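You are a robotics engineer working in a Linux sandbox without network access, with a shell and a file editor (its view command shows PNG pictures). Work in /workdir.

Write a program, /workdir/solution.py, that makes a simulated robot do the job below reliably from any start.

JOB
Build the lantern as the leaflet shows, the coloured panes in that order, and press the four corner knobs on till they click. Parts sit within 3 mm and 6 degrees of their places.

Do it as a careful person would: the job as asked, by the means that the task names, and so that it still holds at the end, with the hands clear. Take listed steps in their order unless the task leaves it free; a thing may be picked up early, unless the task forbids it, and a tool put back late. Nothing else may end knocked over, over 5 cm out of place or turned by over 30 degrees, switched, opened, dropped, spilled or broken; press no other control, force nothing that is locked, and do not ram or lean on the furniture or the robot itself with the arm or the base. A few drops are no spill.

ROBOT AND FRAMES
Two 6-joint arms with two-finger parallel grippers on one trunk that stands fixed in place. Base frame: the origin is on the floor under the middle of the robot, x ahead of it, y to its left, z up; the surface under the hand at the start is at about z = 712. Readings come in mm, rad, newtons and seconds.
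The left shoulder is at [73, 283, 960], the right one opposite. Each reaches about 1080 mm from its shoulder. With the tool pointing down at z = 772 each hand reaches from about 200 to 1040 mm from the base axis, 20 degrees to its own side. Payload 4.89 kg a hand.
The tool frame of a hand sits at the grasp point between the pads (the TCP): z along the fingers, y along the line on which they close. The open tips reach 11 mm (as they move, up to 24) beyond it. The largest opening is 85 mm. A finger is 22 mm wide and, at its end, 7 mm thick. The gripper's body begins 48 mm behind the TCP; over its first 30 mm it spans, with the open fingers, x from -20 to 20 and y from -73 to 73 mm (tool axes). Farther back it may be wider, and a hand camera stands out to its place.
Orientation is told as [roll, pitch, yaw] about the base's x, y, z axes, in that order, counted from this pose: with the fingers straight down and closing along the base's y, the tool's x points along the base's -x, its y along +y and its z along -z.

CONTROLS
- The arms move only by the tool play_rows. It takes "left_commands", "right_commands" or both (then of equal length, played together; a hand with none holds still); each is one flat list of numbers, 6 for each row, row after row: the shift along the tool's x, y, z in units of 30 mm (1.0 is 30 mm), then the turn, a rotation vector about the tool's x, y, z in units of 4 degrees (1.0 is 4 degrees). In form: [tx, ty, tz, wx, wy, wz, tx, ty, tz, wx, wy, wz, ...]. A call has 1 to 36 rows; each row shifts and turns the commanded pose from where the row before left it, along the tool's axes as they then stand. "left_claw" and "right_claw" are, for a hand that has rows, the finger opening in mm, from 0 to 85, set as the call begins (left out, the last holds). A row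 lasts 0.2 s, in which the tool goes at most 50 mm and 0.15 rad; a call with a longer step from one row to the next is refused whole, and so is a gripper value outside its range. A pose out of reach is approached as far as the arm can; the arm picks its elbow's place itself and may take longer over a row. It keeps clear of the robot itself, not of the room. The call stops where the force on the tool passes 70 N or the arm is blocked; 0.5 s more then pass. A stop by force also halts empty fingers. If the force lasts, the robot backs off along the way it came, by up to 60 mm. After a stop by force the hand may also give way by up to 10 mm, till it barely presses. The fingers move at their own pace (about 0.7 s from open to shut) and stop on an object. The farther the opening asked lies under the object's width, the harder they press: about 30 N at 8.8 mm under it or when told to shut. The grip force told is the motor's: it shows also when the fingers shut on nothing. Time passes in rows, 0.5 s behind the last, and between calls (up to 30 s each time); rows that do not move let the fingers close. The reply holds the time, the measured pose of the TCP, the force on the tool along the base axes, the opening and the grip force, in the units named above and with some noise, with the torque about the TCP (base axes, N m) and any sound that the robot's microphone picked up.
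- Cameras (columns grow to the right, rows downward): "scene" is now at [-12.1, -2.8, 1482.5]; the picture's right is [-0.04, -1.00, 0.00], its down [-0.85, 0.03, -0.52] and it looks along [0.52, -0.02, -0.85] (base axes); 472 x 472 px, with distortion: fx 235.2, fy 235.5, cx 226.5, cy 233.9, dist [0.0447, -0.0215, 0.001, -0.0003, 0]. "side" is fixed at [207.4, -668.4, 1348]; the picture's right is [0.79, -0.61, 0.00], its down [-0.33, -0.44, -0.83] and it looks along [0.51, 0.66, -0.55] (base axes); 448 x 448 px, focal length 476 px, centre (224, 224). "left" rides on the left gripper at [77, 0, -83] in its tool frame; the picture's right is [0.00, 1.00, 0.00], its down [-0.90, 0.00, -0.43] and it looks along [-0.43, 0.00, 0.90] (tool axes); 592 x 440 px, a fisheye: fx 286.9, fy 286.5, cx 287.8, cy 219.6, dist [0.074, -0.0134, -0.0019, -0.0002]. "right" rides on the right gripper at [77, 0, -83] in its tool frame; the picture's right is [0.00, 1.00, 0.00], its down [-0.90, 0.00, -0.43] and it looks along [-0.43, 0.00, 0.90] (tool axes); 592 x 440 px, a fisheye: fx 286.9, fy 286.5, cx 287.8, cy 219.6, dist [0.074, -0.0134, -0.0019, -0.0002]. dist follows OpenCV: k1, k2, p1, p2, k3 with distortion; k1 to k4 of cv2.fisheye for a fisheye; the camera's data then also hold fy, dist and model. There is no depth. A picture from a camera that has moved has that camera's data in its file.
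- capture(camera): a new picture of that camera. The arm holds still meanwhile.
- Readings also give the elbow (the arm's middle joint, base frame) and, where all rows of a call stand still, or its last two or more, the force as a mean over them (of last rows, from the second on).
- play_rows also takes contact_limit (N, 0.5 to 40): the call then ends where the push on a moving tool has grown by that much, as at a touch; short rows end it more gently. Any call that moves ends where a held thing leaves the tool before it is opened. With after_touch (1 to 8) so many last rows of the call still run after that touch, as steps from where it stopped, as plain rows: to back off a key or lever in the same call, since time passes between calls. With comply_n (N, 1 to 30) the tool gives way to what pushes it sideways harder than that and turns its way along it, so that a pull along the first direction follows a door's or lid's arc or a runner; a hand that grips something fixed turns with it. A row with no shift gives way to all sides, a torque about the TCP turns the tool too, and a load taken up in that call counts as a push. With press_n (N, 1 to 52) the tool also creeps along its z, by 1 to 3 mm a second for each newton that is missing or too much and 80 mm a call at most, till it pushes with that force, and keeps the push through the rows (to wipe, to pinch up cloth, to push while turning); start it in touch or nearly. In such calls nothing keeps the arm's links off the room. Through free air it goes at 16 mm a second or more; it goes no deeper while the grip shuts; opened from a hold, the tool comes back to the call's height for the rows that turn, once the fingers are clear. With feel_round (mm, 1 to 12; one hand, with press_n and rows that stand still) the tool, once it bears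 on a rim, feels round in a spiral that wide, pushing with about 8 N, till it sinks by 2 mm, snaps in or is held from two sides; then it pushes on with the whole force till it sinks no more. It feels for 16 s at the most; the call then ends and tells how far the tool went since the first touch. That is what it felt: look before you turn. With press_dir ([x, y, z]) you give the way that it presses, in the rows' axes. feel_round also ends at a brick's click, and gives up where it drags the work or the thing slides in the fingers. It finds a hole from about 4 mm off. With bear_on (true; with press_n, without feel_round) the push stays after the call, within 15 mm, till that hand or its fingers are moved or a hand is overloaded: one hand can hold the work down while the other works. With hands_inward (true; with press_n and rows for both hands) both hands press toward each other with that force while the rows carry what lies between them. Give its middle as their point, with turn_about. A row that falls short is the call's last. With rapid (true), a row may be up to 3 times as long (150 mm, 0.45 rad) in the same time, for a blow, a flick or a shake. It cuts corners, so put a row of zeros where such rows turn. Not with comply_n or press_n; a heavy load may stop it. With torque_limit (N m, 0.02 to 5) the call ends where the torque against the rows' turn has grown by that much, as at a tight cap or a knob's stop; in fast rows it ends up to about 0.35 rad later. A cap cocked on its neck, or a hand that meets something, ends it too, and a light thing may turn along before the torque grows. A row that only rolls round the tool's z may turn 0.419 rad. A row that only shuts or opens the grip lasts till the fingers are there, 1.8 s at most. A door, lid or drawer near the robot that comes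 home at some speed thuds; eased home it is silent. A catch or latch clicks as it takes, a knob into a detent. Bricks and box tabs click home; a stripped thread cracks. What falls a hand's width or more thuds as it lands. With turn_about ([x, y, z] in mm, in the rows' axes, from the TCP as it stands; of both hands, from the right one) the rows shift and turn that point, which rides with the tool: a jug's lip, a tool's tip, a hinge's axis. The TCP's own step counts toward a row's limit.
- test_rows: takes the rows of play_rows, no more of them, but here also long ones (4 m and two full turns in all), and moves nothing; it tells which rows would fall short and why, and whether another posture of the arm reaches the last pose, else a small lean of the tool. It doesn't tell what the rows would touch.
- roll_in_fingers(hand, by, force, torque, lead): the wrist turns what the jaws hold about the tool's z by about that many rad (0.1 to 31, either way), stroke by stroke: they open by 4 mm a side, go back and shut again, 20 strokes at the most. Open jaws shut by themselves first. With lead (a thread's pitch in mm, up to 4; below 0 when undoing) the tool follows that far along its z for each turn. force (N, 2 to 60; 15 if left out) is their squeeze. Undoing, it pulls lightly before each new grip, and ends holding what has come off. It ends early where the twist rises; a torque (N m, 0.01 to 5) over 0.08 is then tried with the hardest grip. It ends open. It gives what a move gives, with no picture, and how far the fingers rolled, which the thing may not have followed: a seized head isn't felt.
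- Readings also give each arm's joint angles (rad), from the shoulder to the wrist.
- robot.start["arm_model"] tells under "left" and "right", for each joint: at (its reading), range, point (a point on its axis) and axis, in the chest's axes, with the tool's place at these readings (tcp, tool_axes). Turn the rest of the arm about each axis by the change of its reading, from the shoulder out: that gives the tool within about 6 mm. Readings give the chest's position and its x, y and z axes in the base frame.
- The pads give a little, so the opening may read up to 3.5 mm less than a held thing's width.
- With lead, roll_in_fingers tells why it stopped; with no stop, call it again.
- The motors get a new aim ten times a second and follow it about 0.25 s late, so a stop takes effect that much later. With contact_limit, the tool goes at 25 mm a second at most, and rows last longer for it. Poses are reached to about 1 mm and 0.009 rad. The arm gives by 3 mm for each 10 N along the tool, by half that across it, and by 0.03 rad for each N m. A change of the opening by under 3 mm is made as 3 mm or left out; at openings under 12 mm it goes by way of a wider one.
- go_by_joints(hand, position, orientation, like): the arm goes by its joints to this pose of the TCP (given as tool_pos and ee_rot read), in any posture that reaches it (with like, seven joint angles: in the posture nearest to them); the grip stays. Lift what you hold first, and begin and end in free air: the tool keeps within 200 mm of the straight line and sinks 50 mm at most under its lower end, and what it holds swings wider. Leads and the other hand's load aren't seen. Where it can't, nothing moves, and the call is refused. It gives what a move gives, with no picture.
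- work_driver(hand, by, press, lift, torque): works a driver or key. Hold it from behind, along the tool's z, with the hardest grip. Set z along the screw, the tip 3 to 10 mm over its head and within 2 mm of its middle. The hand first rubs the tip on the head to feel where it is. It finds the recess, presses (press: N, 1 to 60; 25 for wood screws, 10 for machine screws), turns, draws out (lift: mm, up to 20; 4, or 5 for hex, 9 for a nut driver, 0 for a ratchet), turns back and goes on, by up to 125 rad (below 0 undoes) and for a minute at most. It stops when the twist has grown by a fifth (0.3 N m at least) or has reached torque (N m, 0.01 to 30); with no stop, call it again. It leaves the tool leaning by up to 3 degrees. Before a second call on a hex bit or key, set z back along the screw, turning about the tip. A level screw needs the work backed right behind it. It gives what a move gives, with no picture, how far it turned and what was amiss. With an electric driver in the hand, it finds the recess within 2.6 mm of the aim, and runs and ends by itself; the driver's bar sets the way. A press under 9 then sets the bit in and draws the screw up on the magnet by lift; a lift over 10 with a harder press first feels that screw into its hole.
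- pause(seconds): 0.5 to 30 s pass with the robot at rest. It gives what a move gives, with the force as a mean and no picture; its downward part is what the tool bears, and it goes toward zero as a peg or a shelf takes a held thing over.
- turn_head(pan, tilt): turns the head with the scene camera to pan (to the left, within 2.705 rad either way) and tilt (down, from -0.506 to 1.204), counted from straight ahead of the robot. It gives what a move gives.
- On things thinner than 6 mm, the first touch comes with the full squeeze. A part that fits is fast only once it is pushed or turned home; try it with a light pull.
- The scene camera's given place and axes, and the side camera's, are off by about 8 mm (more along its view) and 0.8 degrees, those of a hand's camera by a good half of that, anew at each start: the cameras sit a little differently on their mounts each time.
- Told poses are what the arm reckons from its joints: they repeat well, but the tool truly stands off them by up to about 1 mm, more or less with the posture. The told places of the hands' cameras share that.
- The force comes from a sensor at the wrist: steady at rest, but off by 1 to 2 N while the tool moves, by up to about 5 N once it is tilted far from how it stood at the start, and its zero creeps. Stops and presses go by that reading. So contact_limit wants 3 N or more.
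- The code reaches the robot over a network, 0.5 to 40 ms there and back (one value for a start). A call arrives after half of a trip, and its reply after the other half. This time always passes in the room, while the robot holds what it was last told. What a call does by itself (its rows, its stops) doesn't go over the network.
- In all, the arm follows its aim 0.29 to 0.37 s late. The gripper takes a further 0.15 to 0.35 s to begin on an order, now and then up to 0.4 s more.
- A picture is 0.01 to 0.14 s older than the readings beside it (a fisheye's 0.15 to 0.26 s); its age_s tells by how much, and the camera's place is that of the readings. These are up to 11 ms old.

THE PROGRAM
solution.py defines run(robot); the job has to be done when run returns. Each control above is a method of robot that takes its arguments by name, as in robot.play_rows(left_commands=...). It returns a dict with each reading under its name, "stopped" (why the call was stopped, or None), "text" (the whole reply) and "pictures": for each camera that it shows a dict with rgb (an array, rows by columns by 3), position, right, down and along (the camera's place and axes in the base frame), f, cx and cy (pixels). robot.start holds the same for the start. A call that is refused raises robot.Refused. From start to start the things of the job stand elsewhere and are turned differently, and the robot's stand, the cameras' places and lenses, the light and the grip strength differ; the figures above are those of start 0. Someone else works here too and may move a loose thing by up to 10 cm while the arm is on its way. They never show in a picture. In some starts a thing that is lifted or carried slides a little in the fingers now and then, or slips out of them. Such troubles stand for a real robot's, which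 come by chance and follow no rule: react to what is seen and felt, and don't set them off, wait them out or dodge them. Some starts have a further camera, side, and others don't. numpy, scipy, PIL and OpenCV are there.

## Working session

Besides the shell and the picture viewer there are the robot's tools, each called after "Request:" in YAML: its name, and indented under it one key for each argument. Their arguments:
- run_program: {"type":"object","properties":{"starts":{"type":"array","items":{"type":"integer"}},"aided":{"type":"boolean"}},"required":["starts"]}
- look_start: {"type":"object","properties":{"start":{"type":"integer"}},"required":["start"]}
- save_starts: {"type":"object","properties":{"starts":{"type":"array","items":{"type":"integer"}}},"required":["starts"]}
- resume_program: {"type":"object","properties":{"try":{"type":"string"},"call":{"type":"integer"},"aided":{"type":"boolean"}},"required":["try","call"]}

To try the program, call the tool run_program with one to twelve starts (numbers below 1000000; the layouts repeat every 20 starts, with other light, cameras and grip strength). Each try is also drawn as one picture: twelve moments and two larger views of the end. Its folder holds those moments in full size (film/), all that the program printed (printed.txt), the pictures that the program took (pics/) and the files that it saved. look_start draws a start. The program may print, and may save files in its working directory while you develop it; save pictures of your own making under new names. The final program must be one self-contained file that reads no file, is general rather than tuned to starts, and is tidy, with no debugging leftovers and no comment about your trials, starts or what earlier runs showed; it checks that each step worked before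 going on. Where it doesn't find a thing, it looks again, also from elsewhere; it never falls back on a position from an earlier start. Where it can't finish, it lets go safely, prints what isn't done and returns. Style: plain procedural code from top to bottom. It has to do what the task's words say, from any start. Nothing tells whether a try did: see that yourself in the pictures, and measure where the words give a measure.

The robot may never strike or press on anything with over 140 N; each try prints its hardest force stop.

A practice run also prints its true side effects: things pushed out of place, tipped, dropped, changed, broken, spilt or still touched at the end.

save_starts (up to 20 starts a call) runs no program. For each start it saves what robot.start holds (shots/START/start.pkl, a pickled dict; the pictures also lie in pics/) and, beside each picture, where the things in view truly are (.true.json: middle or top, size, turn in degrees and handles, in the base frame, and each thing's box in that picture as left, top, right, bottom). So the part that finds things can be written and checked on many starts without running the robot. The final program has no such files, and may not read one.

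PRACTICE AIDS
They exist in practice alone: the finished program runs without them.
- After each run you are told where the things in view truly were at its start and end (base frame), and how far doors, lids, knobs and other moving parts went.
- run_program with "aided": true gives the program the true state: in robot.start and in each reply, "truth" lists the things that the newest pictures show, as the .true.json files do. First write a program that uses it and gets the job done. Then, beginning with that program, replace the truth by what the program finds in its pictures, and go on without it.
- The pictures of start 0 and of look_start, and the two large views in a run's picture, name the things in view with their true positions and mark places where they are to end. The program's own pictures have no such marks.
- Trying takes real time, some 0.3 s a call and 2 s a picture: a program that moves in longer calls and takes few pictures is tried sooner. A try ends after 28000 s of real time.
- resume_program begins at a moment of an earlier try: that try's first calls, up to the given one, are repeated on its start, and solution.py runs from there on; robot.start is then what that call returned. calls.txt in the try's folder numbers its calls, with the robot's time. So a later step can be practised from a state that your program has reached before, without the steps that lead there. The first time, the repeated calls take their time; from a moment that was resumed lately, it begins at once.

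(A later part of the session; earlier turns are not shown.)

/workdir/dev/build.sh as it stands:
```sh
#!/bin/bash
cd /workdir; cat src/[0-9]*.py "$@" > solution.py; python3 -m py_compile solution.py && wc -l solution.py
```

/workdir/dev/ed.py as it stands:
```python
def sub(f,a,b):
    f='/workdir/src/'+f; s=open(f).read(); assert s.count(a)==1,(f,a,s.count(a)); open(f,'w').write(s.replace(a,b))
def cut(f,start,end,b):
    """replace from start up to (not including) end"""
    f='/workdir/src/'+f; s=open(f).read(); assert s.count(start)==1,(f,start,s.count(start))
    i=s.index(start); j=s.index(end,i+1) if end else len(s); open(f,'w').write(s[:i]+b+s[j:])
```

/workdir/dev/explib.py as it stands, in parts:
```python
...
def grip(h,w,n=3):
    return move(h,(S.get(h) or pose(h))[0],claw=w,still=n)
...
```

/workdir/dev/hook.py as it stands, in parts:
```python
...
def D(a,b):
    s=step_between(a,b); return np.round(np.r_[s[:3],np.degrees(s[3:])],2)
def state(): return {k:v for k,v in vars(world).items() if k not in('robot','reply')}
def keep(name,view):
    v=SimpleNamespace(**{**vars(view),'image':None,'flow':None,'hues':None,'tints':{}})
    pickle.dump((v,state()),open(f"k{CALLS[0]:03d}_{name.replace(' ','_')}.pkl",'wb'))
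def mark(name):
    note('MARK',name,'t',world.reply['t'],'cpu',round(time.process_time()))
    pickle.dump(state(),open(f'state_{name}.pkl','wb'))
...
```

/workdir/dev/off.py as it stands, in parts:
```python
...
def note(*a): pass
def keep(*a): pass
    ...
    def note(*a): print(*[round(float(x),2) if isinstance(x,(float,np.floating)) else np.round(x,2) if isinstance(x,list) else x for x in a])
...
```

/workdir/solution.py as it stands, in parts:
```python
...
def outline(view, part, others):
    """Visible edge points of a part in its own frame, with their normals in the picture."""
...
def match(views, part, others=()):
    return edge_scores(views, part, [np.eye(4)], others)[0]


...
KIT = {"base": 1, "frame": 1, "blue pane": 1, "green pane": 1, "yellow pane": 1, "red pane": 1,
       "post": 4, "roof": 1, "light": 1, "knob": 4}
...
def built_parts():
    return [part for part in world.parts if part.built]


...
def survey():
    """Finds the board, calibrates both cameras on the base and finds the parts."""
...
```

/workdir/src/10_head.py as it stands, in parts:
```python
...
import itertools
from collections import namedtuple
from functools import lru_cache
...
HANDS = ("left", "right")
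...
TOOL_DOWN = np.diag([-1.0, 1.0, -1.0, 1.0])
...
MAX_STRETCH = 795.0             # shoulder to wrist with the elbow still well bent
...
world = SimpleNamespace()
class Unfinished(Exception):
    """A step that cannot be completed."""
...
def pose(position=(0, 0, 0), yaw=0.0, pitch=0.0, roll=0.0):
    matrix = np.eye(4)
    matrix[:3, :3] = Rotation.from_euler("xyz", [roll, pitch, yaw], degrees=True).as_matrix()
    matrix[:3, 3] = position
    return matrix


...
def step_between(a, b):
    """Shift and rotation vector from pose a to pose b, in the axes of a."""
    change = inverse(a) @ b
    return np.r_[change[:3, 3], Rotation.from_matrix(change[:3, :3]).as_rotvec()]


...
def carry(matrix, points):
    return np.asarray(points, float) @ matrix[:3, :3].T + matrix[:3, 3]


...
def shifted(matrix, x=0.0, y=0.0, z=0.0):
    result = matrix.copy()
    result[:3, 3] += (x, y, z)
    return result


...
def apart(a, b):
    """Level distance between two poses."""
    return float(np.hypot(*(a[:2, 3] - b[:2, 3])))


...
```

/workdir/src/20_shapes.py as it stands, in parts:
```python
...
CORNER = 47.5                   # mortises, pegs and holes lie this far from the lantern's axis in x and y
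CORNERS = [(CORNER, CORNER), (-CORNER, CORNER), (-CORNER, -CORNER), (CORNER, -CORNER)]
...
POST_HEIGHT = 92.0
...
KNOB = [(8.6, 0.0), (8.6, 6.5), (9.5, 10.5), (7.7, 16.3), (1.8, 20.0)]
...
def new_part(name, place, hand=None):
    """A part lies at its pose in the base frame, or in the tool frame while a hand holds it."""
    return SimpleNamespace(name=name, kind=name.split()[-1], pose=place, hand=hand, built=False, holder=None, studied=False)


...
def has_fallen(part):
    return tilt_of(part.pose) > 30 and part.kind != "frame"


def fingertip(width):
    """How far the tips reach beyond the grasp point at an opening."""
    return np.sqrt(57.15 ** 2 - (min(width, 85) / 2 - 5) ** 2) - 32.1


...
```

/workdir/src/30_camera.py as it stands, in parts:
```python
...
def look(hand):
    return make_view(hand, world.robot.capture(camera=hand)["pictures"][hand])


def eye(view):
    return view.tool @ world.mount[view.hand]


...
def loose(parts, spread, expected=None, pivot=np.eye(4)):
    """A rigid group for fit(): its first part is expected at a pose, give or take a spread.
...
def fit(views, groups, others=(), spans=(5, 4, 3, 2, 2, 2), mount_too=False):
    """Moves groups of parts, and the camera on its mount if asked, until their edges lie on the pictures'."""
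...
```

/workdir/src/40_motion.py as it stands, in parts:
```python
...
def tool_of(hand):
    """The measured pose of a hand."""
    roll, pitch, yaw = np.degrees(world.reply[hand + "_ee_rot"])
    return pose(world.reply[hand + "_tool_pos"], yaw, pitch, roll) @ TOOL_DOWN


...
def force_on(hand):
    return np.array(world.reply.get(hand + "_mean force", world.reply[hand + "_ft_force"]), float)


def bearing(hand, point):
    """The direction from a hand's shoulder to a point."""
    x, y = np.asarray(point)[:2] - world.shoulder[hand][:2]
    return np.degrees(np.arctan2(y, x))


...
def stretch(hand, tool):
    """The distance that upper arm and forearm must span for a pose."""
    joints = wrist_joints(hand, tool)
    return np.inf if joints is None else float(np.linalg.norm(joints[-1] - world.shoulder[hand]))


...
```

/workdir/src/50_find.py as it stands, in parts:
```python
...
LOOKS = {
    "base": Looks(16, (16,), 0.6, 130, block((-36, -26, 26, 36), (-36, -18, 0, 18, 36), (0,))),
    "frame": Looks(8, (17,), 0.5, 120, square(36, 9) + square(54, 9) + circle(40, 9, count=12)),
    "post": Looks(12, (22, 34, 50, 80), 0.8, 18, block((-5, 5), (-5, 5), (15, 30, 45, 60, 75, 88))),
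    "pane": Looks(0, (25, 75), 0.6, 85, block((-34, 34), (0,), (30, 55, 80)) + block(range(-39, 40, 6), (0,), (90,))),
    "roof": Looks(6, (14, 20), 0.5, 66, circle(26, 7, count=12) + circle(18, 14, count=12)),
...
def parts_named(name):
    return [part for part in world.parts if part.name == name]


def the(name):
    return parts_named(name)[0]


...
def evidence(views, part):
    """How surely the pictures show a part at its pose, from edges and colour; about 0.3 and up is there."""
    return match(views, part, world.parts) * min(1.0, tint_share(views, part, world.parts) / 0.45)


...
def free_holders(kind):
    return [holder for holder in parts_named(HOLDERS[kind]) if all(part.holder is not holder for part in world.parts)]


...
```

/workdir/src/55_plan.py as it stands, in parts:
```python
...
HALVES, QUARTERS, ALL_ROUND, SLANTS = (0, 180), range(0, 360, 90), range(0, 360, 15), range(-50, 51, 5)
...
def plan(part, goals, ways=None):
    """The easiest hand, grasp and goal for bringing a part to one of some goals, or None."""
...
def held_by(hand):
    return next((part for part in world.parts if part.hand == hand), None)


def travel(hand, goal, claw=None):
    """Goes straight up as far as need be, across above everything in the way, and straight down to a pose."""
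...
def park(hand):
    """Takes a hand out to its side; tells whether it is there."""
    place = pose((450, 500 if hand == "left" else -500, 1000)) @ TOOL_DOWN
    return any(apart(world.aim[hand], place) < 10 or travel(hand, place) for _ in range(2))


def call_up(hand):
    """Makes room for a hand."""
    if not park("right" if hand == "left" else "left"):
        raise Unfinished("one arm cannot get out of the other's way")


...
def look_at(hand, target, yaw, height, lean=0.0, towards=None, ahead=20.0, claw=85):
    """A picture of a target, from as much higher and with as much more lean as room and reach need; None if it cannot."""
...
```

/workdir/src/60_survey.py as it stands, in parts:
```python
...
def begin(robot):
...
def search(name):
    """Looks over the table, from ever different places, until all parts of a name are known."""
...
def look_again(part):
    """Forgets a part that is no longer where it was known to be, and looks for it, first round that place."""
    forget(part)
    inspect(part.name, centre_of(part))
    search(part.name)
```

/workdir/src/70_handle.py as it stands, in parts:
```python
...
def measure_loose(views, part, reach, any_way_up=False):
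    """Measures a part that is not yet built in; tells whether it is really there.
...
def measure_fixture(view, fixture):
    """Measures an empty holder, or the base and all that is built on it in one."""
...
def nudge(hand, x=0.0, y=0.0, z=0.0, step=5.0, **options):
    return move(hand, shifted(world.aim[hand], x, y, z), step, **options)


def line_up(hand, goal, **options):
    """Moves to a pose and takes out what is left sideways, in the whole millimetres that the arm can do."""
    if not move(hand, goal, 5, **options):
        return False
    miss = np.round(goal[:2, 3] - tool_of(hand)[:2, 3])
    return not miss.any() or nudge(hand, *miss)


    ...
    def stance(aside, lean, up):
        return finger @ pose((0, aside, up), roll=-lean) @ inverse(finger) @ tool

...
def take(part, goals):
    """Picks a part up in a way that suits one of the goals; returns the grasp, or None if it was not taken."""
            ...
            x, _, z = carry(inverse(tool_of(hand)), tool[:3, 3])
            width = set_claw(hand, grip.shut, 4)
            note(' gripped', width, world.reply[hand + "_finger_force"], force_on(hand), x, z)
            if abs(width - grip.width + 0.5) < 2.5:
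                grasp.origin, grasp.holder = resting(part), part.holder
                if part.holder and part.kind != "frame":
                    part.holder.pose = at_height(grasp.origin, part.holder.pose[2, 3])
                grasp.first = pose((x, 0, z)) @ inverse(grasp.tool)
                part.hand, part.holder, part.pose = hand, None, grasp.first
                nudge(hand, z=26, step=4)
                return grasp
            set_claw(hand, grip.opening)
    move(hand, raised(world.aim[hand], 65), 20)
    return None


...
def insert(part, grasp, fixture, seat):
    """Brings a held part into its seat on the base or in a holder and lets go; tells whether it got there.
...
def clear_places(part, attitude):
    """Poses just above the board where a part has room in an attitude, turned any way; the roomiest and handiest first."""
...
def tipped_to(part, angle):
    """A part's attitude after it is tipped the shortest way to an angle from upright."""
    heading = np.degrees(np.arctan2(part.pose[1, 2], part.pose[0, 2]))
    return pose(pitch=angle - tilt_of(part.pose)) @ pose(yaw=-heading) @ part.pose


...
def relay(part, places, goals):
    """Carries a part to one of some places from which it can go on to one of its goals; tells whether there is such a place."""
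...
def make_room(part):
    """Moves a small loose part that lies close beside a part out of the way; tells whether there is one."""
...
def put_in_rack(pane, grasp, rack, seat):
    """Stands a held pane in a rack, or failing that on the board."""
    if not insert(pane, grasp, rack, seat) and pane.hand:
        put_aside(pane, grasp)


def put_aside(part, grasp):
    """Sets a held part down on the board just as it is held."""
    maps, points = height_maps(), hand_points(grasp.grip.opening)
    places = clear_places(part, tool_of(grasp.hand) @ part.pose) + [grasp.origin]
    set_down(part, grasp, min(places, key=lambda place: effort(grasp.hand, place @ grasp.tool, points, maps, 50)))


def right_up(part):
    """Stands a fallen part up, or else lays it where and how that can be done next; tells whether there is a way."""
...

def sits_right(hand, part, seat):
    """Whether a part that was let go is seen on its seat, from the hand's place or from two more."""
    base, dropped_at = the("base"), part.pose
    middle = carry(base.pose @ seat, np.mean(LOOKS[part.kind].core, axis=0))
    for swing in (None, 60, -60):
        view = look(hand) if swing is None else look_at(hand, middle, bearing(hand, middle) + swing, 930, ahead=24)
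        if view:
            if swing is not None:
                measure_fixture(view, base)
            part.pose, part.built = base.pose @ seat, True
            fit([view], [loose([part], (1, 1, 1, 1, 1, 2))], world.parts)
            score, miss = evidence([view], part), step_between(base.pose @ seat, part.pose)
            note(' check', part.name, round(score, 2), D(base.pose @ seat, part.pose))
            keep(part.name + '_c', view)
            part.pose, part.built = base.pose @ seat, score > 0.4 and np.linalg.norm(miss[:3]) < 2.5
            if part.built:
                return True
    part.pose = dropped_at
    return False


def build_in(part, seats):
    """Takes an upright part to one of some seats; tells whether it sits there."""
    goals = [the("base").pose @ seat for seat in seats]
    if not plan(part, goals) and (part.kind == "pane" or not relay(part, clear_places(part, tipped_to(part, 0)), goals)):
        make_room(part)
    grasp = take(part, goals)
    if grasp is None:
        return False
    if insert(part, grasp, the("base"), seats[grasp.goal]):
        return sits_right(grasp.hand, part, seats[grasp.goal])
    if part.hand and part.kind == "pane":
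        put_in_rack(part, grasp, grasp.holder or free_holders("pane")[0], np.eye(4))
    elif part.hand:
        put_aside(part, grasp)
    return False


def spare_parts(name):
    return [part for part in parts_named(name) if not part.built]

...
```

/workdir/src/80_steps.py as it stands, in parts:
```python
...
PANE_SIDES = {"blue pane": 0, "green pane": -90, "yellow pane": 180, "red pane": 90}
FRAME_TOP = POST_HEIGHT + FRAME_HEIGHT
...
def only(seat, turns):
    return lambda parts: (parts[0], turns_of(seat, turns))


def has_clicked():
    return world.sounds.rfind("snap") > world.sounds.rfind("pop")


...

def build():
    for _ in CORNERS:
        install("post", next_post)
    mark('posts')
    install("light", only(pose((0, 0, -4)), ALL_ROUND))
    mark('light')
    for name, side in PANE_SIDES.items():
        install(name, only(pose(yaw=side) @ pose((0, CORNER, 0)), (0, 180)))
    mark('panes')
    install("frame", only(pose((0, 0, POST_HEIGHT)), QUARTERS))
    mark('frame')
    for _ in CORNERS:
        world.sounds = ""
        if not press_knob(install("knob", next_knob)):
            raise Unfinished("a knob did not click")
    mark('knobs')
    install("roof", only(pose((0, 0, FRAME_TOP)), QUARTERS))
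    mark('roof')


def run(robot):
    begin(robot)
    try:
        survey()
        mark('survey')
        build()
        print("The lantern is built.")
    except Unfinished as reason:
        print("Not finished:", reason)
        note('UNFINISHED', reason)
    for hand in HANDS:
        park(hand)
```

```bash
cd /workdir; python3 - <<'E'
exec(open('/workdir/dev/ed.py').read())
cut('70_handle.py','def sits_right',None,'''def sits_right(hand, part, seat):
    """Whether a part that was let go is seen on its seat, from the hand's place or from two more.

    If it is not, finds out where it is.
    """
    base, let_go_at, views = the("base"), part.pose, []
    middle = carry(base.pose @ seat, np.mean(LOOKS[part.kind].core, axis=0))
    for swing in (None, 60, -60):
        view = look(hand) if swing is None else look_at(hand, middle, bearing(hand, middle) + swing, 930, ahead=24)
        if view:
            views.append(view)
            if swing is not None:
                measure_fixture(view, base)
            part.pose, part.built = base.pose @ seat, True
            fit([view], [loose([part], (1, 1, 1, 1, 1, 2))], world.parts)
            score, miss = evidence([view], part), step_between(base.pose @ seat, part.pose)
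            note(' check', part.name, round(score, 2), D(base.pose @ seat, part.pose))
            keep(part.name + '_c', view)
            part.pose, part.built = base.pose @ seat, score > 0.4 and np.linalg.norm(miss[:3]) < 2.5
            if part.built:
                return True
    part.pose = let_go_at
    if not measure_loose(views, part, 9):
        look_again(part)
    return False


def has_clicked():
    return world.sounds.rfind("snap") > world.sounds.rfind("pop")


def press_knob(knob):
    """Presses a knob down with the shut fingertips, harder and harder; tells whether it clicked."""
    top = carry(knob.pose, (0, 0, KNOB[-1][1]))
    stances = [(hand, pose(top, bearing(hand, top), -lean) @ TOOL_DOWN @ pose((0, 0, -fingertip(0))))
               for lean in (0, 8, 16) for hand in sorted(HANDS, key=lambda hand: apart(world.aim[hand], knob.pose))]
    hand, tool = min(stances, key=lambda stance: max(MAX_STRETCH, stretch(stance[0], shifted(stance[1], z=25))))
    call_up(hand)
    for _ in range(2):
        if travel(hand, shifted(tool, z=25), 0):
            line_up(hand, shifted(tool, z=7), rest=2, contact_limit=8)
            nudge(hand, z=-12, step=1, contact_limit=4)
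            for force in (12, 20, 28, 36, 44, 52):
                nudge(hand, rest=5, press_n=force, press_dir=(-tool[2, :3]).tolist())
                note('  press', force, tool_of(hand)[:3, 3] - tool[:3, 3], force_on(hand))
                if has_clicked():
                    break
            nudge(hand, z=25, step=8)
        if has_clicked():
            return True
    return False


def build_in(part, seats):
    """Takes an upright part to one of some seats; tells whether it sits there, or else finds out where it is."""
    goals, world.sounds = [the("base").pose @ seat for seat in seats], ""
    if not plan(part, goals):
        relayed = part.kind != "pane" and relay(part, clear_places(part, tipped_to(part, 0)), goals)
        if relayed or not make_room(part):
            look_again(part)
        return False
    grasp = take(part, goals)
    if grasp and insert(part, grasp, the("base"), seats[grasp.goal]):
        part.built = sits_right(grasp.hand, part, seats[grasp.goal]) and (part.kind != "knob" or press_knob(part))
        return part.built
    if part.hand and part.kind == "pane":
        put_in_rack(part, grasp, grasp.holder or free_holders("pane")[0], np.eye(4))
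    elif part.hand:
        put_aside(part, grasp)
    look_again(part)
    return False


def spare_parts(name):
    return [part for part in parts_named(name) if not part.built]


def install(name, choose):
    """Builds in one part of a name; `choose` names a part and its seats, as poses in the frame of the base."""
    for attempt in range(20):
        world.setbacks = max(0, attempt - 3)
        if not spare_parts(name):
            search(name)
        if not spare_parts(name):
            raise Unfinished(f"no {name} is to be seen")
        standing = [part for part in spare_parts(name) if not has_fallen(part)]
        fallen = next((part for part in spare_parts(name) if has_fallen(part) and (right_up(part) or not standing)), None)
        if fallen:
            look_again(fallen)
        elif build_in(*choose(standing)):
            return
        note('AGAIN', name)
    raise Unfinished(f"a {name} would not go into its place")


''')
cut('80_steps.py','def has_clicked',None,'''def build():
    for _ in CORNERS:
        install("post", next_post)
    mark('posts')
    install("light", only(pose((0, 0, -4)), ALL_ROUND))
    mark('light')
    for name, side in PANE_SIDES.items():
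        install(name, only(pose(yaw=side) @ pose((0, CORNER, 0)), HALVES))
    mark('panes')
    install("frame", only(pose((0, 0, POST_HEIGHT)), QUARTERS))
    mark('frame')
    for _ in CORNERS:
        install("knob", next_knob)
    mark('knobs')
    install("roof", only(pose((0, 0, FRAME_TOP)), QUARTERS))
    mark('roof')


def clear_hands():
    """Sets down what is still held and takes both hands out to the sides."""
    for hand in HANDS:
        if part := held_by(hand):
            put_aside(part, world.grasp)
    for hand in HANDS:
        park(hand)


def run(robot):
    begin(robot)
    for task in (survey, build, clear_hands):
        try:
            if task is not build or parts_named("base"):
                task()
        except (Unfinished, robot.Refused) as reason:
            print("Stopped:", reason)
            note('UNFINISHED', reason)
    print("done")
''')
E
grep -n "lantern" runs/018_start10/log.txt | tail -4 | cut -c1-220
```

```text
218:[455]  lantern [-0.11 -0.34 -0.49  0.02  0.07  0.17] [654.  -99.1 732.8   0.2   0.2   0.3] [0.41, 0.69, 0.0, 0.75, 0.72, 0.0, 0.0, 0.54, 0.0, 0.0, 0.53, 0.64, 0.0, 0.68]
220:[457]  lantern [-0.06 -0.23  0.71 -0.02  0.13 -0.06] [654.  -99.3 733.5   0.2   0.3   0.2] [0.37, 0.63, 0.0, 0.67, 0.71, 0.0, 0.22, 0.55, 0.0, 0.24, 0.55, 0.59, 0.0, 0.7]
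234:[490]  lantern [ 0.41  0.09  0.   -0.21 -0.02 -0.04] [654.4 -99.2 733.5   0.    0.3   0.2] [0.54, 0.55, -0.01, 0.0, 0.0, 0.0, 0.0, 0.0, 0.0, 0.0, 0.21, 0.61, 0.61, 0.56, 0.04]
236:[492]  lantern [-0.02  0.3   0.04 -0.06  0.1   0.03] [654.3 -98.9 733.5  -0.1   0.4   0.2] [0.63, 0.57, 0.0, 0.0, 0.0, 0.0, 0.0, 0.0, 0.4, 0.15, 0.0, 0.69, 0.58, 0.6, 0.51]
```

```bash
cd /workdir; python3 - <<'E'
exec(open('/workdir/dev/ed.py').read())
cut('80_steps.py','def clear_hands',None,'''def look_over():
    """A last look at the lantern from both sides. A part that should show there but does not no longer counts as built in."""
    middle = carry(the("base").pose, (0, 0, 80))
    views = [view for hand, yaw in zip(HANDS, (-50, 50)) if (view := look_at(hand, middle, yaw, 930, 15, yaw, 24))]
    for view in views:
        measure_fixture(view, the("base"))
    note('final', [(part.name, sum(len(outline(view, part, world.parts)[0]) for view in views), round(float(match(views, part, world.parts)), 2)) for part in built_parts()])
    for part in built_parts():
        shows = sum(len(outline(view, part, world.parts)[0]) for view in views) > 60
        part.built = not shows or match(views, part, world.parts) > 0.2


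def clear_hands():
    """Sets down what is still held and takes both hands out to the sides."""
    world.bumps = 0
    for part in filter(None, map(held_by, HANDS)):
        put_aside(part, part.grasp)
    for hand in HANDS if parts_named("base") else ():
        park(hand)


def run(robot):
    begin(robot)
    try:
        survey()
        mark('survey')
        build()
        look_over()
    except (Unfinished, robot.Refused) as reason:
        print("Stopped:", reason)
        note('UNFINISHED', reason)
    try:
        clear_hands()
    except (Unfinished, robot.Refused) as reason:
        print("The hands are not clear:", reason)
    left_over = Counter(KIT) - Counter(part.name for part in built_parts())
    if left_over:
        print("Not built in:", ", ".join(f"{count} x {name}" for name, count in left_over.items()))
    else:
        print("The lantern is built.")
''')
sub('10_head.py','import namedtuple','import Counter, namedtuple')
sub('70_handle.py','part.hand, part.holder, part.pose = hand, None, grasp.first','part.hand, part.holder, part.pose, part.grasp = hand, None, grasp.first, grasp')
sub('20_shapes.py','built=False, holder=None, studied=False)','grasp=None, holder=None, built=False, studied=False)')
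E
python3 - <<'E'
s=open('/workdir/dev/hook.py').read()
s=s.replace("def state(): return {k:v for k,v in vars(world).items() if k not in('robot','reply')}","""def state():
    st={k:v for k,v in vars(world).items() if k not in('robot','reply')}
    for p in world.parts:
        if p.grasp is not None: p.grasp.views=None; p.grasp.grip=SimpleNamespace(**p.grasp.grip._asdict()) if hasattr(p.grasp.grip,'_asdict') else p.grasp.grip
    return st""")
open('/workdir/dev/hook.py','w').write(s)
E
dev/build.sh dev/hook.py; python3 -m pyflakes solution.py 2>&1 | head
```

```text
1954 solution.py
python3.13: No module named pyflakes
```

```bash
cd /workdir; echo 'SALT=0; MAXD=0; TMAX=4.0; PD=dict(post=0,light=0,pane=0,frame=0,knob=0,roof=0)' > /tmp/seq0.py; dev/build.sh dev/hook.py dev/inject.py /tmp/seq0.py
```

```text
1990 solution.py
```

Request:
run_program:
  starts: [40,41,42,43,44,45,46,47,48,49]
  aided: true

```text
start 40: the program ran to its end; ended at 1010 s after 565 calls; force stops 0; side effects: none; picture: runs/022_start40/film.png
truly, at the start (base frame, mm): grooved lantern post middle [775.0, 280.0, 778.0], turned -90.0 degrees; grooved lantern post middle [775.0, 210.0, 778.0], turned -90.0 degrees; grooved lantern post middle [700.0, 280.0, 778.0], turned 0.0 degrees; grooved lantern post middle [700.0, 210.0, 778.0], turned 0.0 degrees; red resin pane middle [779.0, -355.0, 763.0], turned -90.0 degrees; yellow resin pane middle [709.0, -220.0, 763.0], turned -90.0 degrees; green resin pane middle [779.0, -220.0, 763.0], turned -90.0 degrees; blue resin pane middle [709.0, -355.0, 763.0], turned -90.0 degrees; battery tea light middle [519.0, -17.0, 735.0], turned -168.0 degrees; lantern top frame middle [590.0, -220.0, 730.0], turned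 -90.0 degrees; copper lantern roof middle [627.0, -359.0, 744.0], turned -115.0 degrees; corner knob middle [707.0, 165.0, 728.0], turned 160.0 degrees; corner knob middle [570.0, 167.0, 728.0], turned -77.0 degrees; corner knob middle [817.0, 213.0, 722.0], turned -170.0 degrees; corner knob middle [565.0, 264.0, 728.0], turned -115.0 degrees; felt pen middle [1013.0, 236.0, 1010.0], turned -100.0 degrees
truly, at the end (base frame, mm): grooved lantern post middle [658.0, -98.0, 782.0], turned 180.0 degrees; grooved lantern post middle [752.0, -97.0, 782.0], turned -90.0 degrees; grooved lantern post middle [752.0, -3.0, 782.0], turned 0.0 degrees; grooved lantern post middle [658.0, -3.0, 782.0], turned 90.0 degrees; red resin pane middle [780.0, -355.0, 763.0], turned -90.0 degrees; yellow resin pane middle [710.0, -220.0, 763.0], turned -90.0 degrees; green resin pane middle [780.0, -220.0, 763.0], turned -90.0 degrees; blue resin pane middle [710.0, -355.0, 763.0], turned -90.0 degrees; battery tea light middle [572.0, -47.0, 736.0], turned -76.0 degrees; lantern top frame middle [590.0, -220.0, 730.0], turned -90.0 degrees; copper lantern roof middle [627.0, -359.0, 744.0], turned -115.0 degrees; corner knob middle [707.0, 165.0, 728.0], turned 160.0 degrees; corner knob middle [570.0, 167.0, 728.0], turned -77.0 degrees; corner knob middle [817.0, 213.0, 722.0], turned -170.0 degrees; corner knob middle [565.0, 264.0, 728.0], turned -115.0 degrees
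Stopped: a light would not go into its place
Not built in: 1 x frame, 1 x blue pane, 1 x green pane, 1 x yellow pane, 1 x red pane, 1 x roof, 1 x light, 4 x knob

start 41: the program ran to its end; ended at 753 s after 464 calls; force stops 0; side effects: none; picture: runs/022_start41/film.png
truly, at the start (base frame, mm): grooved lantern post middle [825.0, 280.0, 778.0], turned -90.0 degrees; grooved lantern post middle [825.0, 210.0, 778.0], turned -90.0 degrees; grooved lantern post middle [750.0, 280.0, 778.0], turned 0.0 degrees; grooved lantern post middle [750.0, 210.0, 778.0], turned 0.0 degrees; red resin pane middle [829.0, -355.0, 763.0], turned -90.0 degrees; yellow resin pane middle [759.0, -220.0, 763.0], turned -90.0 degrees; green resin pane middle [829.0, -220.0, 763.0], turned -90.0 degrees; blue resin pane middle [759.0, -355.0, 763.0], turned -90.0 degrees; battery tea light middle [674.0, 60.0, 736.0], turned 113.0 degrees; lantern top frame middle [640.0, -220.0, 730.0], turned -90.0 degrees; copper lantern roof middle [561.0, -432.0, 742.0], turned 109.0 degrees; corner knob middle [688.0, 345.0, 722.0], turned 148.0 degrees; corner knob middle [654.0, 8.0, 728.0], turned 59.0 degrees; corner knob middle [706.0, 158.0, 728.0], turned 29.0 degrees; corner knob middle [590.0, -21.0, 728.0], turned -2.0 degrees; lantern project board middle [715.0, -50.0, 724.0], turned -90.0 degrees
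truly, at the end (base frame, mm): grooved lantern post middle [803.0, -97.0, 782.0], turned -90.0 degrees; grooved lantern post middle [708.0, -97.0, 782.0], turned 180.0 degrees; grooved lantern post middle [803.0, -3.0, 782.0], turned 0.0 degrees; grooved lantern post middle [709.0, -3.0, 782.0], turned 90.0 degrees; red resin pane middle [708.0, -51.0, 779.0], turned -90.0 degrees; yellow resin pane middle [755.0, -97.0, 779.0], turned -180.0 degrees; green resin pane middle [803.0, -51.0, 779.0], turned -90.0 degrees; blue resin pane middle [756.0, -2.0, 779.0], turned -180.0 degrees; battery tea light middle [755.0, -50.0, 747.0], turned 36.0 degrees; lantern top frame middle [756.0, -49.0, 830.0], turned 180.0 degrees; copper lantern roof middle [756.0, -50.0, 854.0], turned 90.0 degrees; corner knob middle [803.0, -3.0, 845.0], turned -169.0 degrees; corner knob middle [803.0, -97.0, 845.0], turned 30.0 degrees; corner knob middle [709.0, -3.0, 845.0], turned 15.0 degrees; corner knob middle [708.0, -97.0, 845.0], turned -3.0 degrees; left desk unit top drawer middle [534.0, 533.0, 603.0], slid to 0.0 (shut 0.0, open 313.0)
truly, parts that move: left desk unit top drawer slides from 0 (shut) to 313 (open) mm: 0 at the start, 0 to 0 on the way, 0 at the end; middle desk unit top drawer slides from 0 (shut) to 313 (open) mm: 0 at the start, 0 to 0 on the way, 0 at the end
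The lantern is built.

start 42: the program ran to its end; ended at 765 s after 453 calls; force stops 0; side effects: none; picture: runs/022_start42/film.png
truly, at the start (base frame, mm): grooved lantern post middle [775.0, 180.0, 778.0], turned -90.0 degrees; grooved lantern post middle [775.0, 110.0, 778.0], turned -90.0 degrees; grooved lantern post middle [700.0, 180.0, 778.0], turned 0.0 degrees; grooved lantern post middle [700.0, 110.0, 778.0], turned 0.0 degrees; red resin pane middle [779.0, -455.0, 763.0], turned -90.0 degrees; yellow resin pane middle [709.0, -320.0, 763.0], turned -90.0 degrees; green resin pane middle [779.0, -320.0, 763.0], turned -90.0 degrees; blue resin pane middle [709.0, -455.0, 763.0], turned -90.0 degrees; battery tea light middle [600.0, 208.0, 736.0], turned 41.0 degrees; lantern top frame middle [590.0, -320.0, 730.0], turned -90.0 degrees; copper lantern roof middle [569.0, -471.0, 744.0], turned -172.0 degrees; corner knob middle [657.0, 15.0, 728.0], turned 179.0 degrees; corner knob middle [533.0, 206.0, 728.0], turned -37.0 degrees; corner knob middle [700.0, -22.0, 728.0], turned 68.0 degrees; corner knob middle [628.0, 105.0, 728.0], turned 46.0 degrees; lantern project board middle [665.0, -150.0, 724.0], turned -90.0 degrees
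truly, at the end (base frame, mm): grooved lantern post middle [657.0, -197.0, 782.0], turned -180.0 degrees; grooved lantern post middle [752.0, -103.0, 782.0], turned 0.0 degrees; grooved lantern post middle [658.0, -102.0, 782.0], turned 91.0 degrees; grooved lantern post middle [752.0, -197.0, 782.0], turned -91.0 degrees; red resin pane middle [658.0, -150.0, 779.0], turned 90.0 degrees; yellow resin pane middle [705.0, -197.0, 779.0], turned 180.0 degrees; green resin pane middle [752.0, -151.0, 779.0], turned -90.0 degrees; blue resin pane middle [706.0, -103.0, 779.0], turned -1.0 degrees; battery tea light middle [705.0, -150.0, 747.0], turned -6.0 degrees; lantern top frame middle [704.0, -150.0, 830.0], turned 180.0 degrees; copper lantern roof middle [705.0, -150.0, 854.0], turned 179.0 degrees; corner knob middle [752.0, -197.0, 845.0], turned 162.0 degrees; corner knob middle [657.0, -197.0, 845.0], turned -68.0 degrees; corner knob middle [658.0, -102.0, 845.0], turned 114.0 degrees; corner knob middle [752.0, -103.0, 845.0], turned 32.0 degrees
truly, parts that move: left desk unit top drawer slides from 0 (shut) to 313 (open) mm: 0 at the start, 0 to 0 on the way, 0 at the end; middle desk unit top drawer slides from 0 (shut) to 313 (open) mm: 0 at the start, 0 to 0 on the way, 0 at the end
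The lantern is built.

start 43: the program ran to its end; ended at 769 s after 481 calls; force stops 0; side effects: none; picture: runs/022_start43/film.png
truly, at the start (base frame, mm): grooved lantern post middle [825.0, 130.0, 778.0], turned -90.0 degrees; grooved lantern post middle [825.0, 60.0, 778.0], turned -90.0 degrees; grooved lantern post middle [750.0, 130.0, 778.0], turned 0.0 degrees; grooved lantern post middle [750.0, 60.0, 778.0], turned 0.0 degrees; red resin pane middle [829.0, -505.0, 763.0], turned -90.0 degrees; yellow resin pane middle [759.0, -370.0, 763.0], turned -90.0 degrees; green resin pane middle [829.0, -370.0, 763.0], turned -90.0 degrees; blue resin pane middle [759.0, -505.0, 763.0], turned -90.0 degrees; battery tea light middle [662.0, -91.0, 736.0], turned 157.0 degrees; lantern top frame middle [640.0, -370.0, 730.0], turned -90.0 degrees; copper lantern roof middle [611.0, -493.0, 744.0], turned -56.0 degrees; corner knob middle [869.0, 156.0, 722.0], turned 13.0 degrees; corner knob middle [563.0, -40.0, 722.0], turned -178.0 degrees; corner knob middle [564.0, 17.0, 722.0], turned 40.0 degrees; corner knob middle [543.0, -128.0, 722.0], turned -117.0 degrees; lantern project board middle [715.0, -200.0, 724.0], turned -90.0 degrees
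truly, at the end (base frame, mm): grooved lantern post middle [708.0, -154.0, 782.0], turned 90.0 degrees; grooved lantern post middle [802.0, -247.0, 782.0], turned -90.0 degrees; grooved lantern post middle [708.0, -248.0, 782.0], turned -180.0 degrees; grooved lantern post middle [802.0, -153.0, 782.0], turned -1.0 degrees; red resin pane middle [708.0, -201.0, 779.0], turned 91.0 degrees; yellow resin pane middle [756.0, -248.0, 779.0], turned -180.0 degrees; green resin pane middle [802.0, -201.0, 779.0], turned -90.0 degrees; blue resin pane middle [755.0, -153.0, 779.0], turned 1.0 degrees; battery tea light middle [756.0, -200.0, 747.0], turned 158.0 degrees; lantern top frame middle [755.0, -201.0, 831.0], turned -180.0 degrees; copper lantern roof middle [756.0, -200.0, 854.0], turned 0.0 degrees; corner knob middle [708.0, -154.0, 845.0], turned -32.0 degrees; corner knob middle [802.0, -247.0, 845.0], turned -179.0 degrees; corner knob middle [708.0, -248.0, 845.0], turned 56.0 degrees; corner knob middle [802.0, -153.0, 845.0], turned -134.0 degrees; left desk unit top drawer middle [534.0, 383.0, 603.0], slid to 0.0 (shut 0.0, open 313.0)
truly, parts that move: left desk unit top drawer slides from 0 (shut) to 313 (open) mm: 0 at the start, 0 to 0 on the way, 0 at the end; middle desk unit top drawer slides from 0 (shut) to 313 (open) mm: 0 at the start, 0 to 0 on the way, 0 at the end
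The lantern is built.

start 44: the program ran to its end; ended at 1567 s after 818 calls; force stops 0; side effects: none; picture: runs/022_start44/film.png
truly, at the start (base frame, mm): grooved lantern post middle [675.0, 280.0, 778.0], turned -90.0 degrees; grooved lantern post middle [675.0, 210.0, 778.0], turned -90.0 degrees; grooved lantern post middle [600.0, 280.0, 778.0], turned 0.0 degrees; grooved lantern post middle [600.0, 210.0, 778.0], turned 0.0 degrees; red resin pane middle [679.0, -355.0, 763.0], turned -90.0 degrees; yellow resin pane middle [609.0, -220.0, 763.0], turned -90.0 degrees; green resin pane middle [679.0, -220.0, 763.0], turned -90.0 degrees; blue resin pane middle [609.0, -355.0, 763.0], turned -90.0 degrees; battery tea light middle [437.0, 12.0, 736.0], turned 96.0 degrees; lantern top frame middle [490.0, -220.0, 730.0], turned -90.0 degrees; copper lantern roof middle [443.0, -100.0, 744.0], turned 93.0 degrees; corner knob middle [413.0, 327.0, 722.0], turned 60.0 degrees; corner knob middle [597.0, 325.0, 728.0], turned 45.0 degrees; corner knob middle [718.0, 219.0, 722.0], turned 96.0 degrees; corner knob middle [549.0, 203.0, 728.0], turned 112.0 degrees; jute pouch middle [935.0, -392.0, 1022.0], turned -90.0 degrees
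truly, at the end (base frame, mm): grooved lantern post middle [558.0, -3.0, 782.0], turned 91.0 degrees; grooved lantern post middle [653.0, -96.0, 782.0], turned -89.0 degrees; grooved lantern post middle [652.0, -2.0, 782.0], turned 1.0 degrees; grooved lantern post middle [559.0, -98.0, 782.0], turned -180.0 degrees; red resin pane middle [559.0, -49.0, 779.0], turned -89.0 degrees; yellow resin pane middle [606.0, -97.0, 779.0], turned 1.0 degrees; green resin pane middle [653.0, -48.0, 779.0], turned -89.0 degrees; blue resin pane middle [604.0, -2.0, 779.0], turned -179.0 degrees; battery tea light middle [605.0, -50.0, 747.0], turned 50.0 degrees; lantern top frame middle [605.0, -49.0, 830.0], turned 1.0 degrees; copper lantern roof middle [443.0, -100.0, 744.0], turned 93.0 degrees; corner knob middle [558.0, -3.0, 845.0], turned 34.0 degrees; corner knob middle [559.0, -98.0, 845.0], turned -100.0 degrees; corner knob middle [801.0, 192.0, 722.0], turned 93.0 degrees; corner knob middle [654.0, -96.0, 845.0], turned 100.0 degrees
truly, parts that move: middle desk unit top drawer slides from 0 (shut) to 313 (open) mm: 0 at the start, 0 to 0 on the way, 0 at the end
Stopped: no knob is to be seen
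Not built in: 1 x roof, 1 x knob

start 45: the program ran to its end; ended at 759 s after 468 calls; force stops 0; side effects: none; picture: runs/022_start45/film.png
truly, at the start (base frame, mm): grooved lantern post middle [775.0, 130.0, 778.0], turned -90.0 degrees; grooved lantern post middle [775.0, 60.0, 778.0], turned -90.0 degrees; grooved lantern post middle [700.0, 130.0, 778.0], turned 0.0 degrees; grooved lantern post middle [700.0, 60.0, 778.0], turned 0.0 degrees; red resin pane middle [779.0, -505.0, 763.0], turned -90.0 degrees; yellow resin pane middle [709.0, -370.0, 763.0], turned -90.0 degrees; green resin pane middle [779.0, -370.0, 763.0], turned -90.0 degrees; blue resin pane middle [709.0, -505.0, 763.0], turned -90.0 degrees; battery tea light middle [614.0, -45.0, 736.0], turned 59.0 degrees; lantern top frame middle [590.0, -370.0, 730.0], turned -90.0 degrees; copper lantern roof middle [510.0, -220.0, 742.0], turned 33.0 degrees; corner knob middle [658.0, 167.0, 728.0], turned 70.0 degrees; corner knob middle [511.0, 129.0, 722.0], turned -44.0 degrees; corner knob middle [615.0, -174.0, 728.0], turned -77.0 degrees; corner knob middle [743.0, -57.0, 728.0], turned 38.0 degrees; lantern base middle [705.0, -200.0, 726.0], turned -90.0 degrees
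truly, at the end (base frame, mm): grooved lantern post middle [658.0, -154.0, 782.0], turned 93.0 degrees; grooved lantern post middle [752.0, -248.0, 782.0], turned -90.0 degrees; grooved lantern post middle [658.0, -248.0, 782.0], turned 180.0 degrees; grooved lantern post middle [752.0, -154.0, 782.0], turned 1.0 degrees; red resin pane middle [658.0, -202.0, 779.0], turned 90.0 degrees; yellow resin pane middle [704.0, -248.0, 779.0], turned 180.0 degrees; green resin pane middle [752.0, -202.0, 779.0], turned -90.0 degrees; blue resin pane middle [705.0, -154.0, 779.0], turned -1.0 degrees; battery tea light middle [704.0, -202.0, 747.0], turned 29.0 degrees; lantern top frame middle [705.0, -201.0, 831.0], turned 180.0 degrees; copper lantern roof middle [706.0, -202.0, 854.0], turned -1.0 degrees; corner knob middle [658.0, -153.0, 845.0], turned 54.0 degrees; corner knob middle [752.0, -154.0, 845.0], turned -74.0 degrees; corner knob middle [658.0, -248.0, 845.0], turned -78.0 degrees; corner knob middle [752.0, -248.0, 845.0], turned 24.0 degrees; left desk unit top drawer middle [484.0, 383.0, 603.0], slid to 0.0 (shut 0.0, open 313.0)
truly, parts that move: left desk unit top drawer slides from 0 (shut) to 313 (open) mm: 0 at the start, 0 to 0 on the way, 0 at the end; middle desk unit top drawer slides from 0 (shut) to 313 (open) mm: 0 at the start, 0 to 0 on the way, 0 at the end
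The lantern is built.

start 46: the program ran to its end; ended at 735 s after 460 calls; force stops 0; side effects: none; picture: runs/022_start46/film.png
truly, at the start (base frame, mm): grooved lantern post middle [675.0, 280.0, 778.0], turned -90.0 degrees; grooved lantern post middle [675.0, 210.0, 778.0], turned -90.0 degrees; grooved lantern post middle [600.0, 280.0, 778.0], turned 0.0 degrees; grooved lantern post middle [600.0, 210.0, 778.0], turned 0.0 degrees; red resin pane middle [679.0, -355.0, 763.0], turned -90.0 degrees; yellow resin pane middle [609.0, -220.0, 763.0], turned -90.0 degrees; green resin pane middle [679.0, -220.0, 763.0], turned -90.0 degrees; blue resin pane middle [609.0, -355.0, 763.0], turned -90.0 degrees; battery tea light middle [465.0, 53.0, 736.0], turned -89.0 degrees; lantern top frame middle [490.0, -220.0, 730.0], turned -90.0 degrees; copper lantern roof middle [451.0, -369.0, 744.0], turned 28.0 degrees; corner knob middle [607.0, 60.0, 728.0], turned 26.0 degrees; corner knob middle [563.0, 170.0, 728.0], turned -50.0 degrees; corner knob middle [506.0, 138.0, 728.0], turned 140.0 degrees; corner knob middle [482.0, -103.0, 728.0], turned 145.0 degrees; lantern base middle [605.0, -50.0, 726.0], turned -90.0 degrees
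truly, at the end (base frame, mm): grooved lantern post middle [558.0, -97.0, 782.0], turned -180.0 degrees; grooved lantern post middle [652.0, -97.0, 782.0], turned -90.0 degrees; grooved lantern post middle [652.0, -3.0, 782.0], turned 0.0 degrees; grooved lantern post middle [558.0, -3.0, 782.0], turned 90.0 degrees; red resin pane middle [557.0, -49.0, 779.0], turned -90.0 degrees; yellow resin pane middle [605.0, -97.0, 779.0], turned 0.0 degrees; green resin pane middle [653.0, -49.0, 779.0], turned -90.0 degrees; blue resin pane middle [605.0, -3.0, 779.0], turned -180.0 degrees; battery tea light middle [604.0, -49.0, 747.0], turned -131.0 degrees; lantern top frame middle [605.0, -50.0, 830.0], turned 0.0 degrees; copper lantern roof middle [606.0, -49.0, 854.0], turned 91.0 degrees; corner knob middle [558.0, -97.0, 845.0], turned 43.0 degrees; corner knob middle [652.0, -97.0, 845.0], turned -64.0 degrees; corner knob middle [558.0, -3.0, 845.0], turned 126.0 degrees; corner knob middle [652.0, -3.0, 845.0], turned 130.0 degrees
The lantern is built.

start 47: the program ran to its end; ended at 719 s after 448 calls; force stops 0; side effects: none; picture: runs/022_start47/film.png
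truly, at the start (base frame, mm): grooved lantern post middle [725.0, 230.0, 778.0], turned -90.0 degrees; grooved lantern post middle [725.0, 160.0, 778.0], turned -90.0 degrees; grooved lantern post middle [650.0, 230.0, 778.0], turned 0.0 degrees; grooved lantern post middle [650.0, 160.0, 778.0], turned 0.0 degrees; red resin pane middle [729.0, -405.0, 763.0], turned -90.0 degrees; yellow resin pane middle [659.0, -270.0, 763.0], turned -90.0 degrees; green resin pane middle [729.0, -270.0, 763.0], turned -90.0 degrees; blue resin pane middle [659.0, -405.0, 763.0], turned -90.0 degrees; battery tea light middle [648.0, 288.0, 734.0], turned 128.0 degrees; lantern top frame middle [540.0, -270.0, 730.0], turned -90.0 degrees; copper lantern roof middle [585.0, -456.0, 744.0], turned -83.0 degrees; corner knob middle [720.0, 111.0, 728.0], turned 151.0 degrees; corner knob middle [578.0, 190.0, 728.0], turned 161.0 degrees; corner knob middle [684.0, 227.0, 728.0], turned 98.0 degrees; corner knob middle [723.0, 274.0, 728.0], turned 159.0 degrees; twine roll middle [973.0, -211.0, 958.0], turned -90.0 degrees
truly, at the end (base frame, mm): grooved lantern post middle [608.0, -147.0, 782.0], turned 180.0 degrees; grooved lantern post middle [702.0, -148.0, 782.0], turned -90.0 degrees; grooved lantern post middle [703.0, -53.0, 782.0], turned 0.0 degrees; grooved lantern post middle [609.0, -53.0, 782.0], turned 89.0 degrees; red resin pane middle [608.0, -101.0, 779.0], turned -90.0 degrees; yellow resin pane middle [655.0, -148.0, 779.0], turned 180.0 degrees; green resin pane middle [703.0, -101.0, 779.0], turned -90.0 degrees; blue resin pane middle [656.0, -53.0, 779.0], turned 180.0 degrees; battery tea light middle [655.0, -101.0, 747.0], turned -141.0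 degrees; lantern top frame middle [655.0, -100.0, 830.0], turned 180.0 degrees; copper lantern roof middle [655.0, -100.0, 854.0], turned -90.0 degrees; corner knob middle [703.0, -53.0, 845.0], turned 105.0 degrees; corner knob middle [702.0, -148.0, 845.0], turned 144.0 degrees; corner knob middle [609.0, -53.0, 845.0], turned 53.0 degrees; corner knob middle [608.0, -147.0, 845.0], turned -172.0 degrees
truly, parts that move: left desk unit top drawer slides from 0 (shut) to 313 (open) mm: 0 at the start, 0 to 0 on the way, 0 at the end; middle desk unit top drawer slides from 0 (shut) to 313 (open) mm: 0 at the start, 0 to 0 on the way, 0 at the end
The lantern is built.

start 48: the program ran to its end; ended at 1312 s after 690 calls; force stops 0; side effects: none; picture: runs/022_start48/film.png
truly, at the start (base frame, mm): grooved lantern post middle [825.0, 180.0, 778.0], turned -90.0 degrees; grooved lantern post middle [825.0, 110.0, 778.0], turned -90.0 degrees; grooved lantern post middle [750.0, 180.0, 778.0], turned 0.0 degrees; grooved lantern post middle [750.0, 110.0, 778.0], turned 0.0 degrees; red resin pane middle [829.0, -455.0, 763.0], turned -90.0 degrees; yellow resin pane middle [759.0, -320.0, 763.0], turned -90.0 degrees; green resin pane middle [829.0, -320.0, 763.0], turned -90.0 degrees; blue resin pane middle [759.0, -455.0, 763.0], turned -90.0 degrees; battery tea light middle [692.0, 47.0, 736.0], turned 135.0 degrees; lantern top frame middle [640.0, -320.0, 730.0], turned -90.0 degrees; copper lantern roof middle [593.0, -201.0, 744.0], turned -94.0 degrees; corner knob middle [563.0, 147.0, 722.0], turned -27.0 degrees; corner knob middle [645.0, -111.0, 728.0], turned -107.0 degrees; corner knob middle [730.0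, -49.0, 728.0], turned 66.0 degrees; corner knob middle [643.0, -17.0, 728.0], turned -103.0 degrees; middle desk unit top drawer middle [533.0, -245.0, 603.0], slid to 0.0 (shut 0.0, open 313.0)
truly, at the end (base frame, mm): grooved lantern post middle [708.0, -197.0, 782.0], turned 180.0 degrees; grooved lantern post middle [708.0, -103.0, 782.0], turned 89.0 degrees; grooved lantern post middle [802.0, -103.0, 782.0], turned 0.0 degrees; grooved lantern post middle [802.0, -198.0, 782.0], turned -90.0 degrees; red resin pane middle [707.0, -150.0, 779.0], turned 90.0 degrees; yellow resin pane middle [754.0, -197.0, 779.0], turned 180.0 degrees; green resin pane middle [802.0, -151.0, 779.0], turned -90.0 degrees; blue resin pane middle [754.0, -103.0, 779.0], turned 0.0 degrees; battery tea light middle [754.0, -151.0, 747.0], turned 93.0 degrees; lantern top frame middle [755.0, -150.0, 830.0], turned 180.0 degrees; copper lantern roof middle [755.0, -150.0, 854.0], turned -90.0 degrees; corner knob middle [802.0, -103.0, 845.0], turned -14.0 degrees; corner knob middle [708.0, -103.0, 845.0], turned -107.0 degrees; corner knob middle [707.0, -197.0, 845.0], turned 97.0 degrees; corner knob middle [802.0, -198.0, 845.0], turned -118.0 degrees; left desk unit top drawer middle [533.0, 433.0, 603.0], slid to 0.0 (shut 0.0, open 313.0)
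truly, parts that move: middle desk unit top drawer slides from 0 (shut) to 313 (open) mm: 0 at the start, 0 to 0 on the way, 0 at the end; left desk unit top drawer slides from 0 (shut) to 313 (open) mm: 0 at the start, 0 to 0 on the way, 0 at the end
The lantern is built.

start 49: the program ran to its end; ended at 745 s after 458 calls; force stops 0; side effects: none; picture: runs/022_start49/film.png
truly, at the start (base frame, mm): grooved lantern post middle [825.0, 230.0, 778.0], turned -90.0 degrees; grooved lantern post middle [825.0, 160.0, 778.0], turned -90.0 degrees; grooved lantern post middle [750.0, 230.0, 778.0], turned 0.0 degrees; grooved lantern post middle [750.0, 160.0, 778.0], turned 0.0 degrees; red resin pane middle [829.0, -405.0, 763.0], turned -90.0 degrees; yellow resin pane middle [759.0, -270.0, 763.0], turned -90.0 degrees; green resin pane middle [829.0, -270.0, 763.0], turned -90.0 degrees; blue resin pane middle [759.0, -405.0, 763.0], turned -90.0 degrees; battery tea light middle [715.0, 274.0, 736.0], turned -173.0 degrees; lantern top frame middle [640.0, -270.0, 730.0], turned -90.0 degrees; copper lantern roof middle [685.0, -390.0, 744.0], turned -7.0 degrees; corner knob middle [869.0, 221.0, 722.0], turned 13.0 degrees; corner knob middle [564.0, -115.0, 722.0], turned 35.0 degrees; corner knob middle [640.0, 195.0, 728.0], turned -36.0 degrees; corner knob middle [745.0, -199.0, 728.0], turned 83.0 degrees; lantern project board middle [715.0, -100.0, 724.0], turned -90.0 degrees
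truly, at the end (base frame, mm): grooved lantern post middle [802.0, -147.0, 782.0], turned -90.0 degrees; grooved lantern post middle [708.0, -147.0, 782.0], turned 179.0 degrees; grooved lantern post middle [802.0, -53.0, 782.0], turned 1.0 degrees; grooved lantern post middle [708.0, -53.0, 782.0], turned 91.0 degrees; red resin pane middle [709.0, -100.0, 779.0], turned -90.0 degrees; yellow resin pane middle [755.0, -147.0, 779.0], turned 179.0 degrees; green resin pane middle [803.0, -101.0, 779.0], turned -90.0 degrees; blue resin pane middle [755.0, -53.0, 779.0], turned -180.0 degrees; battery tea light middle [755.0, -99.0, 747.0], turned -158.0 degrees; lantern top frame middle [755.0, -100.0, 830.0], turned 180.0 degrees; copper lantern roof middle [756.0, -100.0, 854.0], turned 0.0 degrees; corner knob middle [802.0, -53.0, 845.0], turned -18.0 degrees; corner knob middle [708.0, -147.0, 845.0], turned 66.0 degrees; corner knob middle [803.0, -147.0, 845.0], turned -64.0 degrees; corner knob middle [708.0, -53.0, 845.0], turned 37.0 degrees; left desk unit top drawer middle [534.0, 483.0, 603.0], slid to 0.0 (shut 0.0, open 313.0)
truly, parts that move: left desk unit top drawer slides from 0 (shut) to 313 (open) mm: 0 at the start, 0 to 0 on the way, 0 at the end; middle desk unit top drawer slides from 0 (shut) to 313 (open) mm: 0 at the start, 0 to 0 on the way, 0 at the end
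The lantern is built.
```

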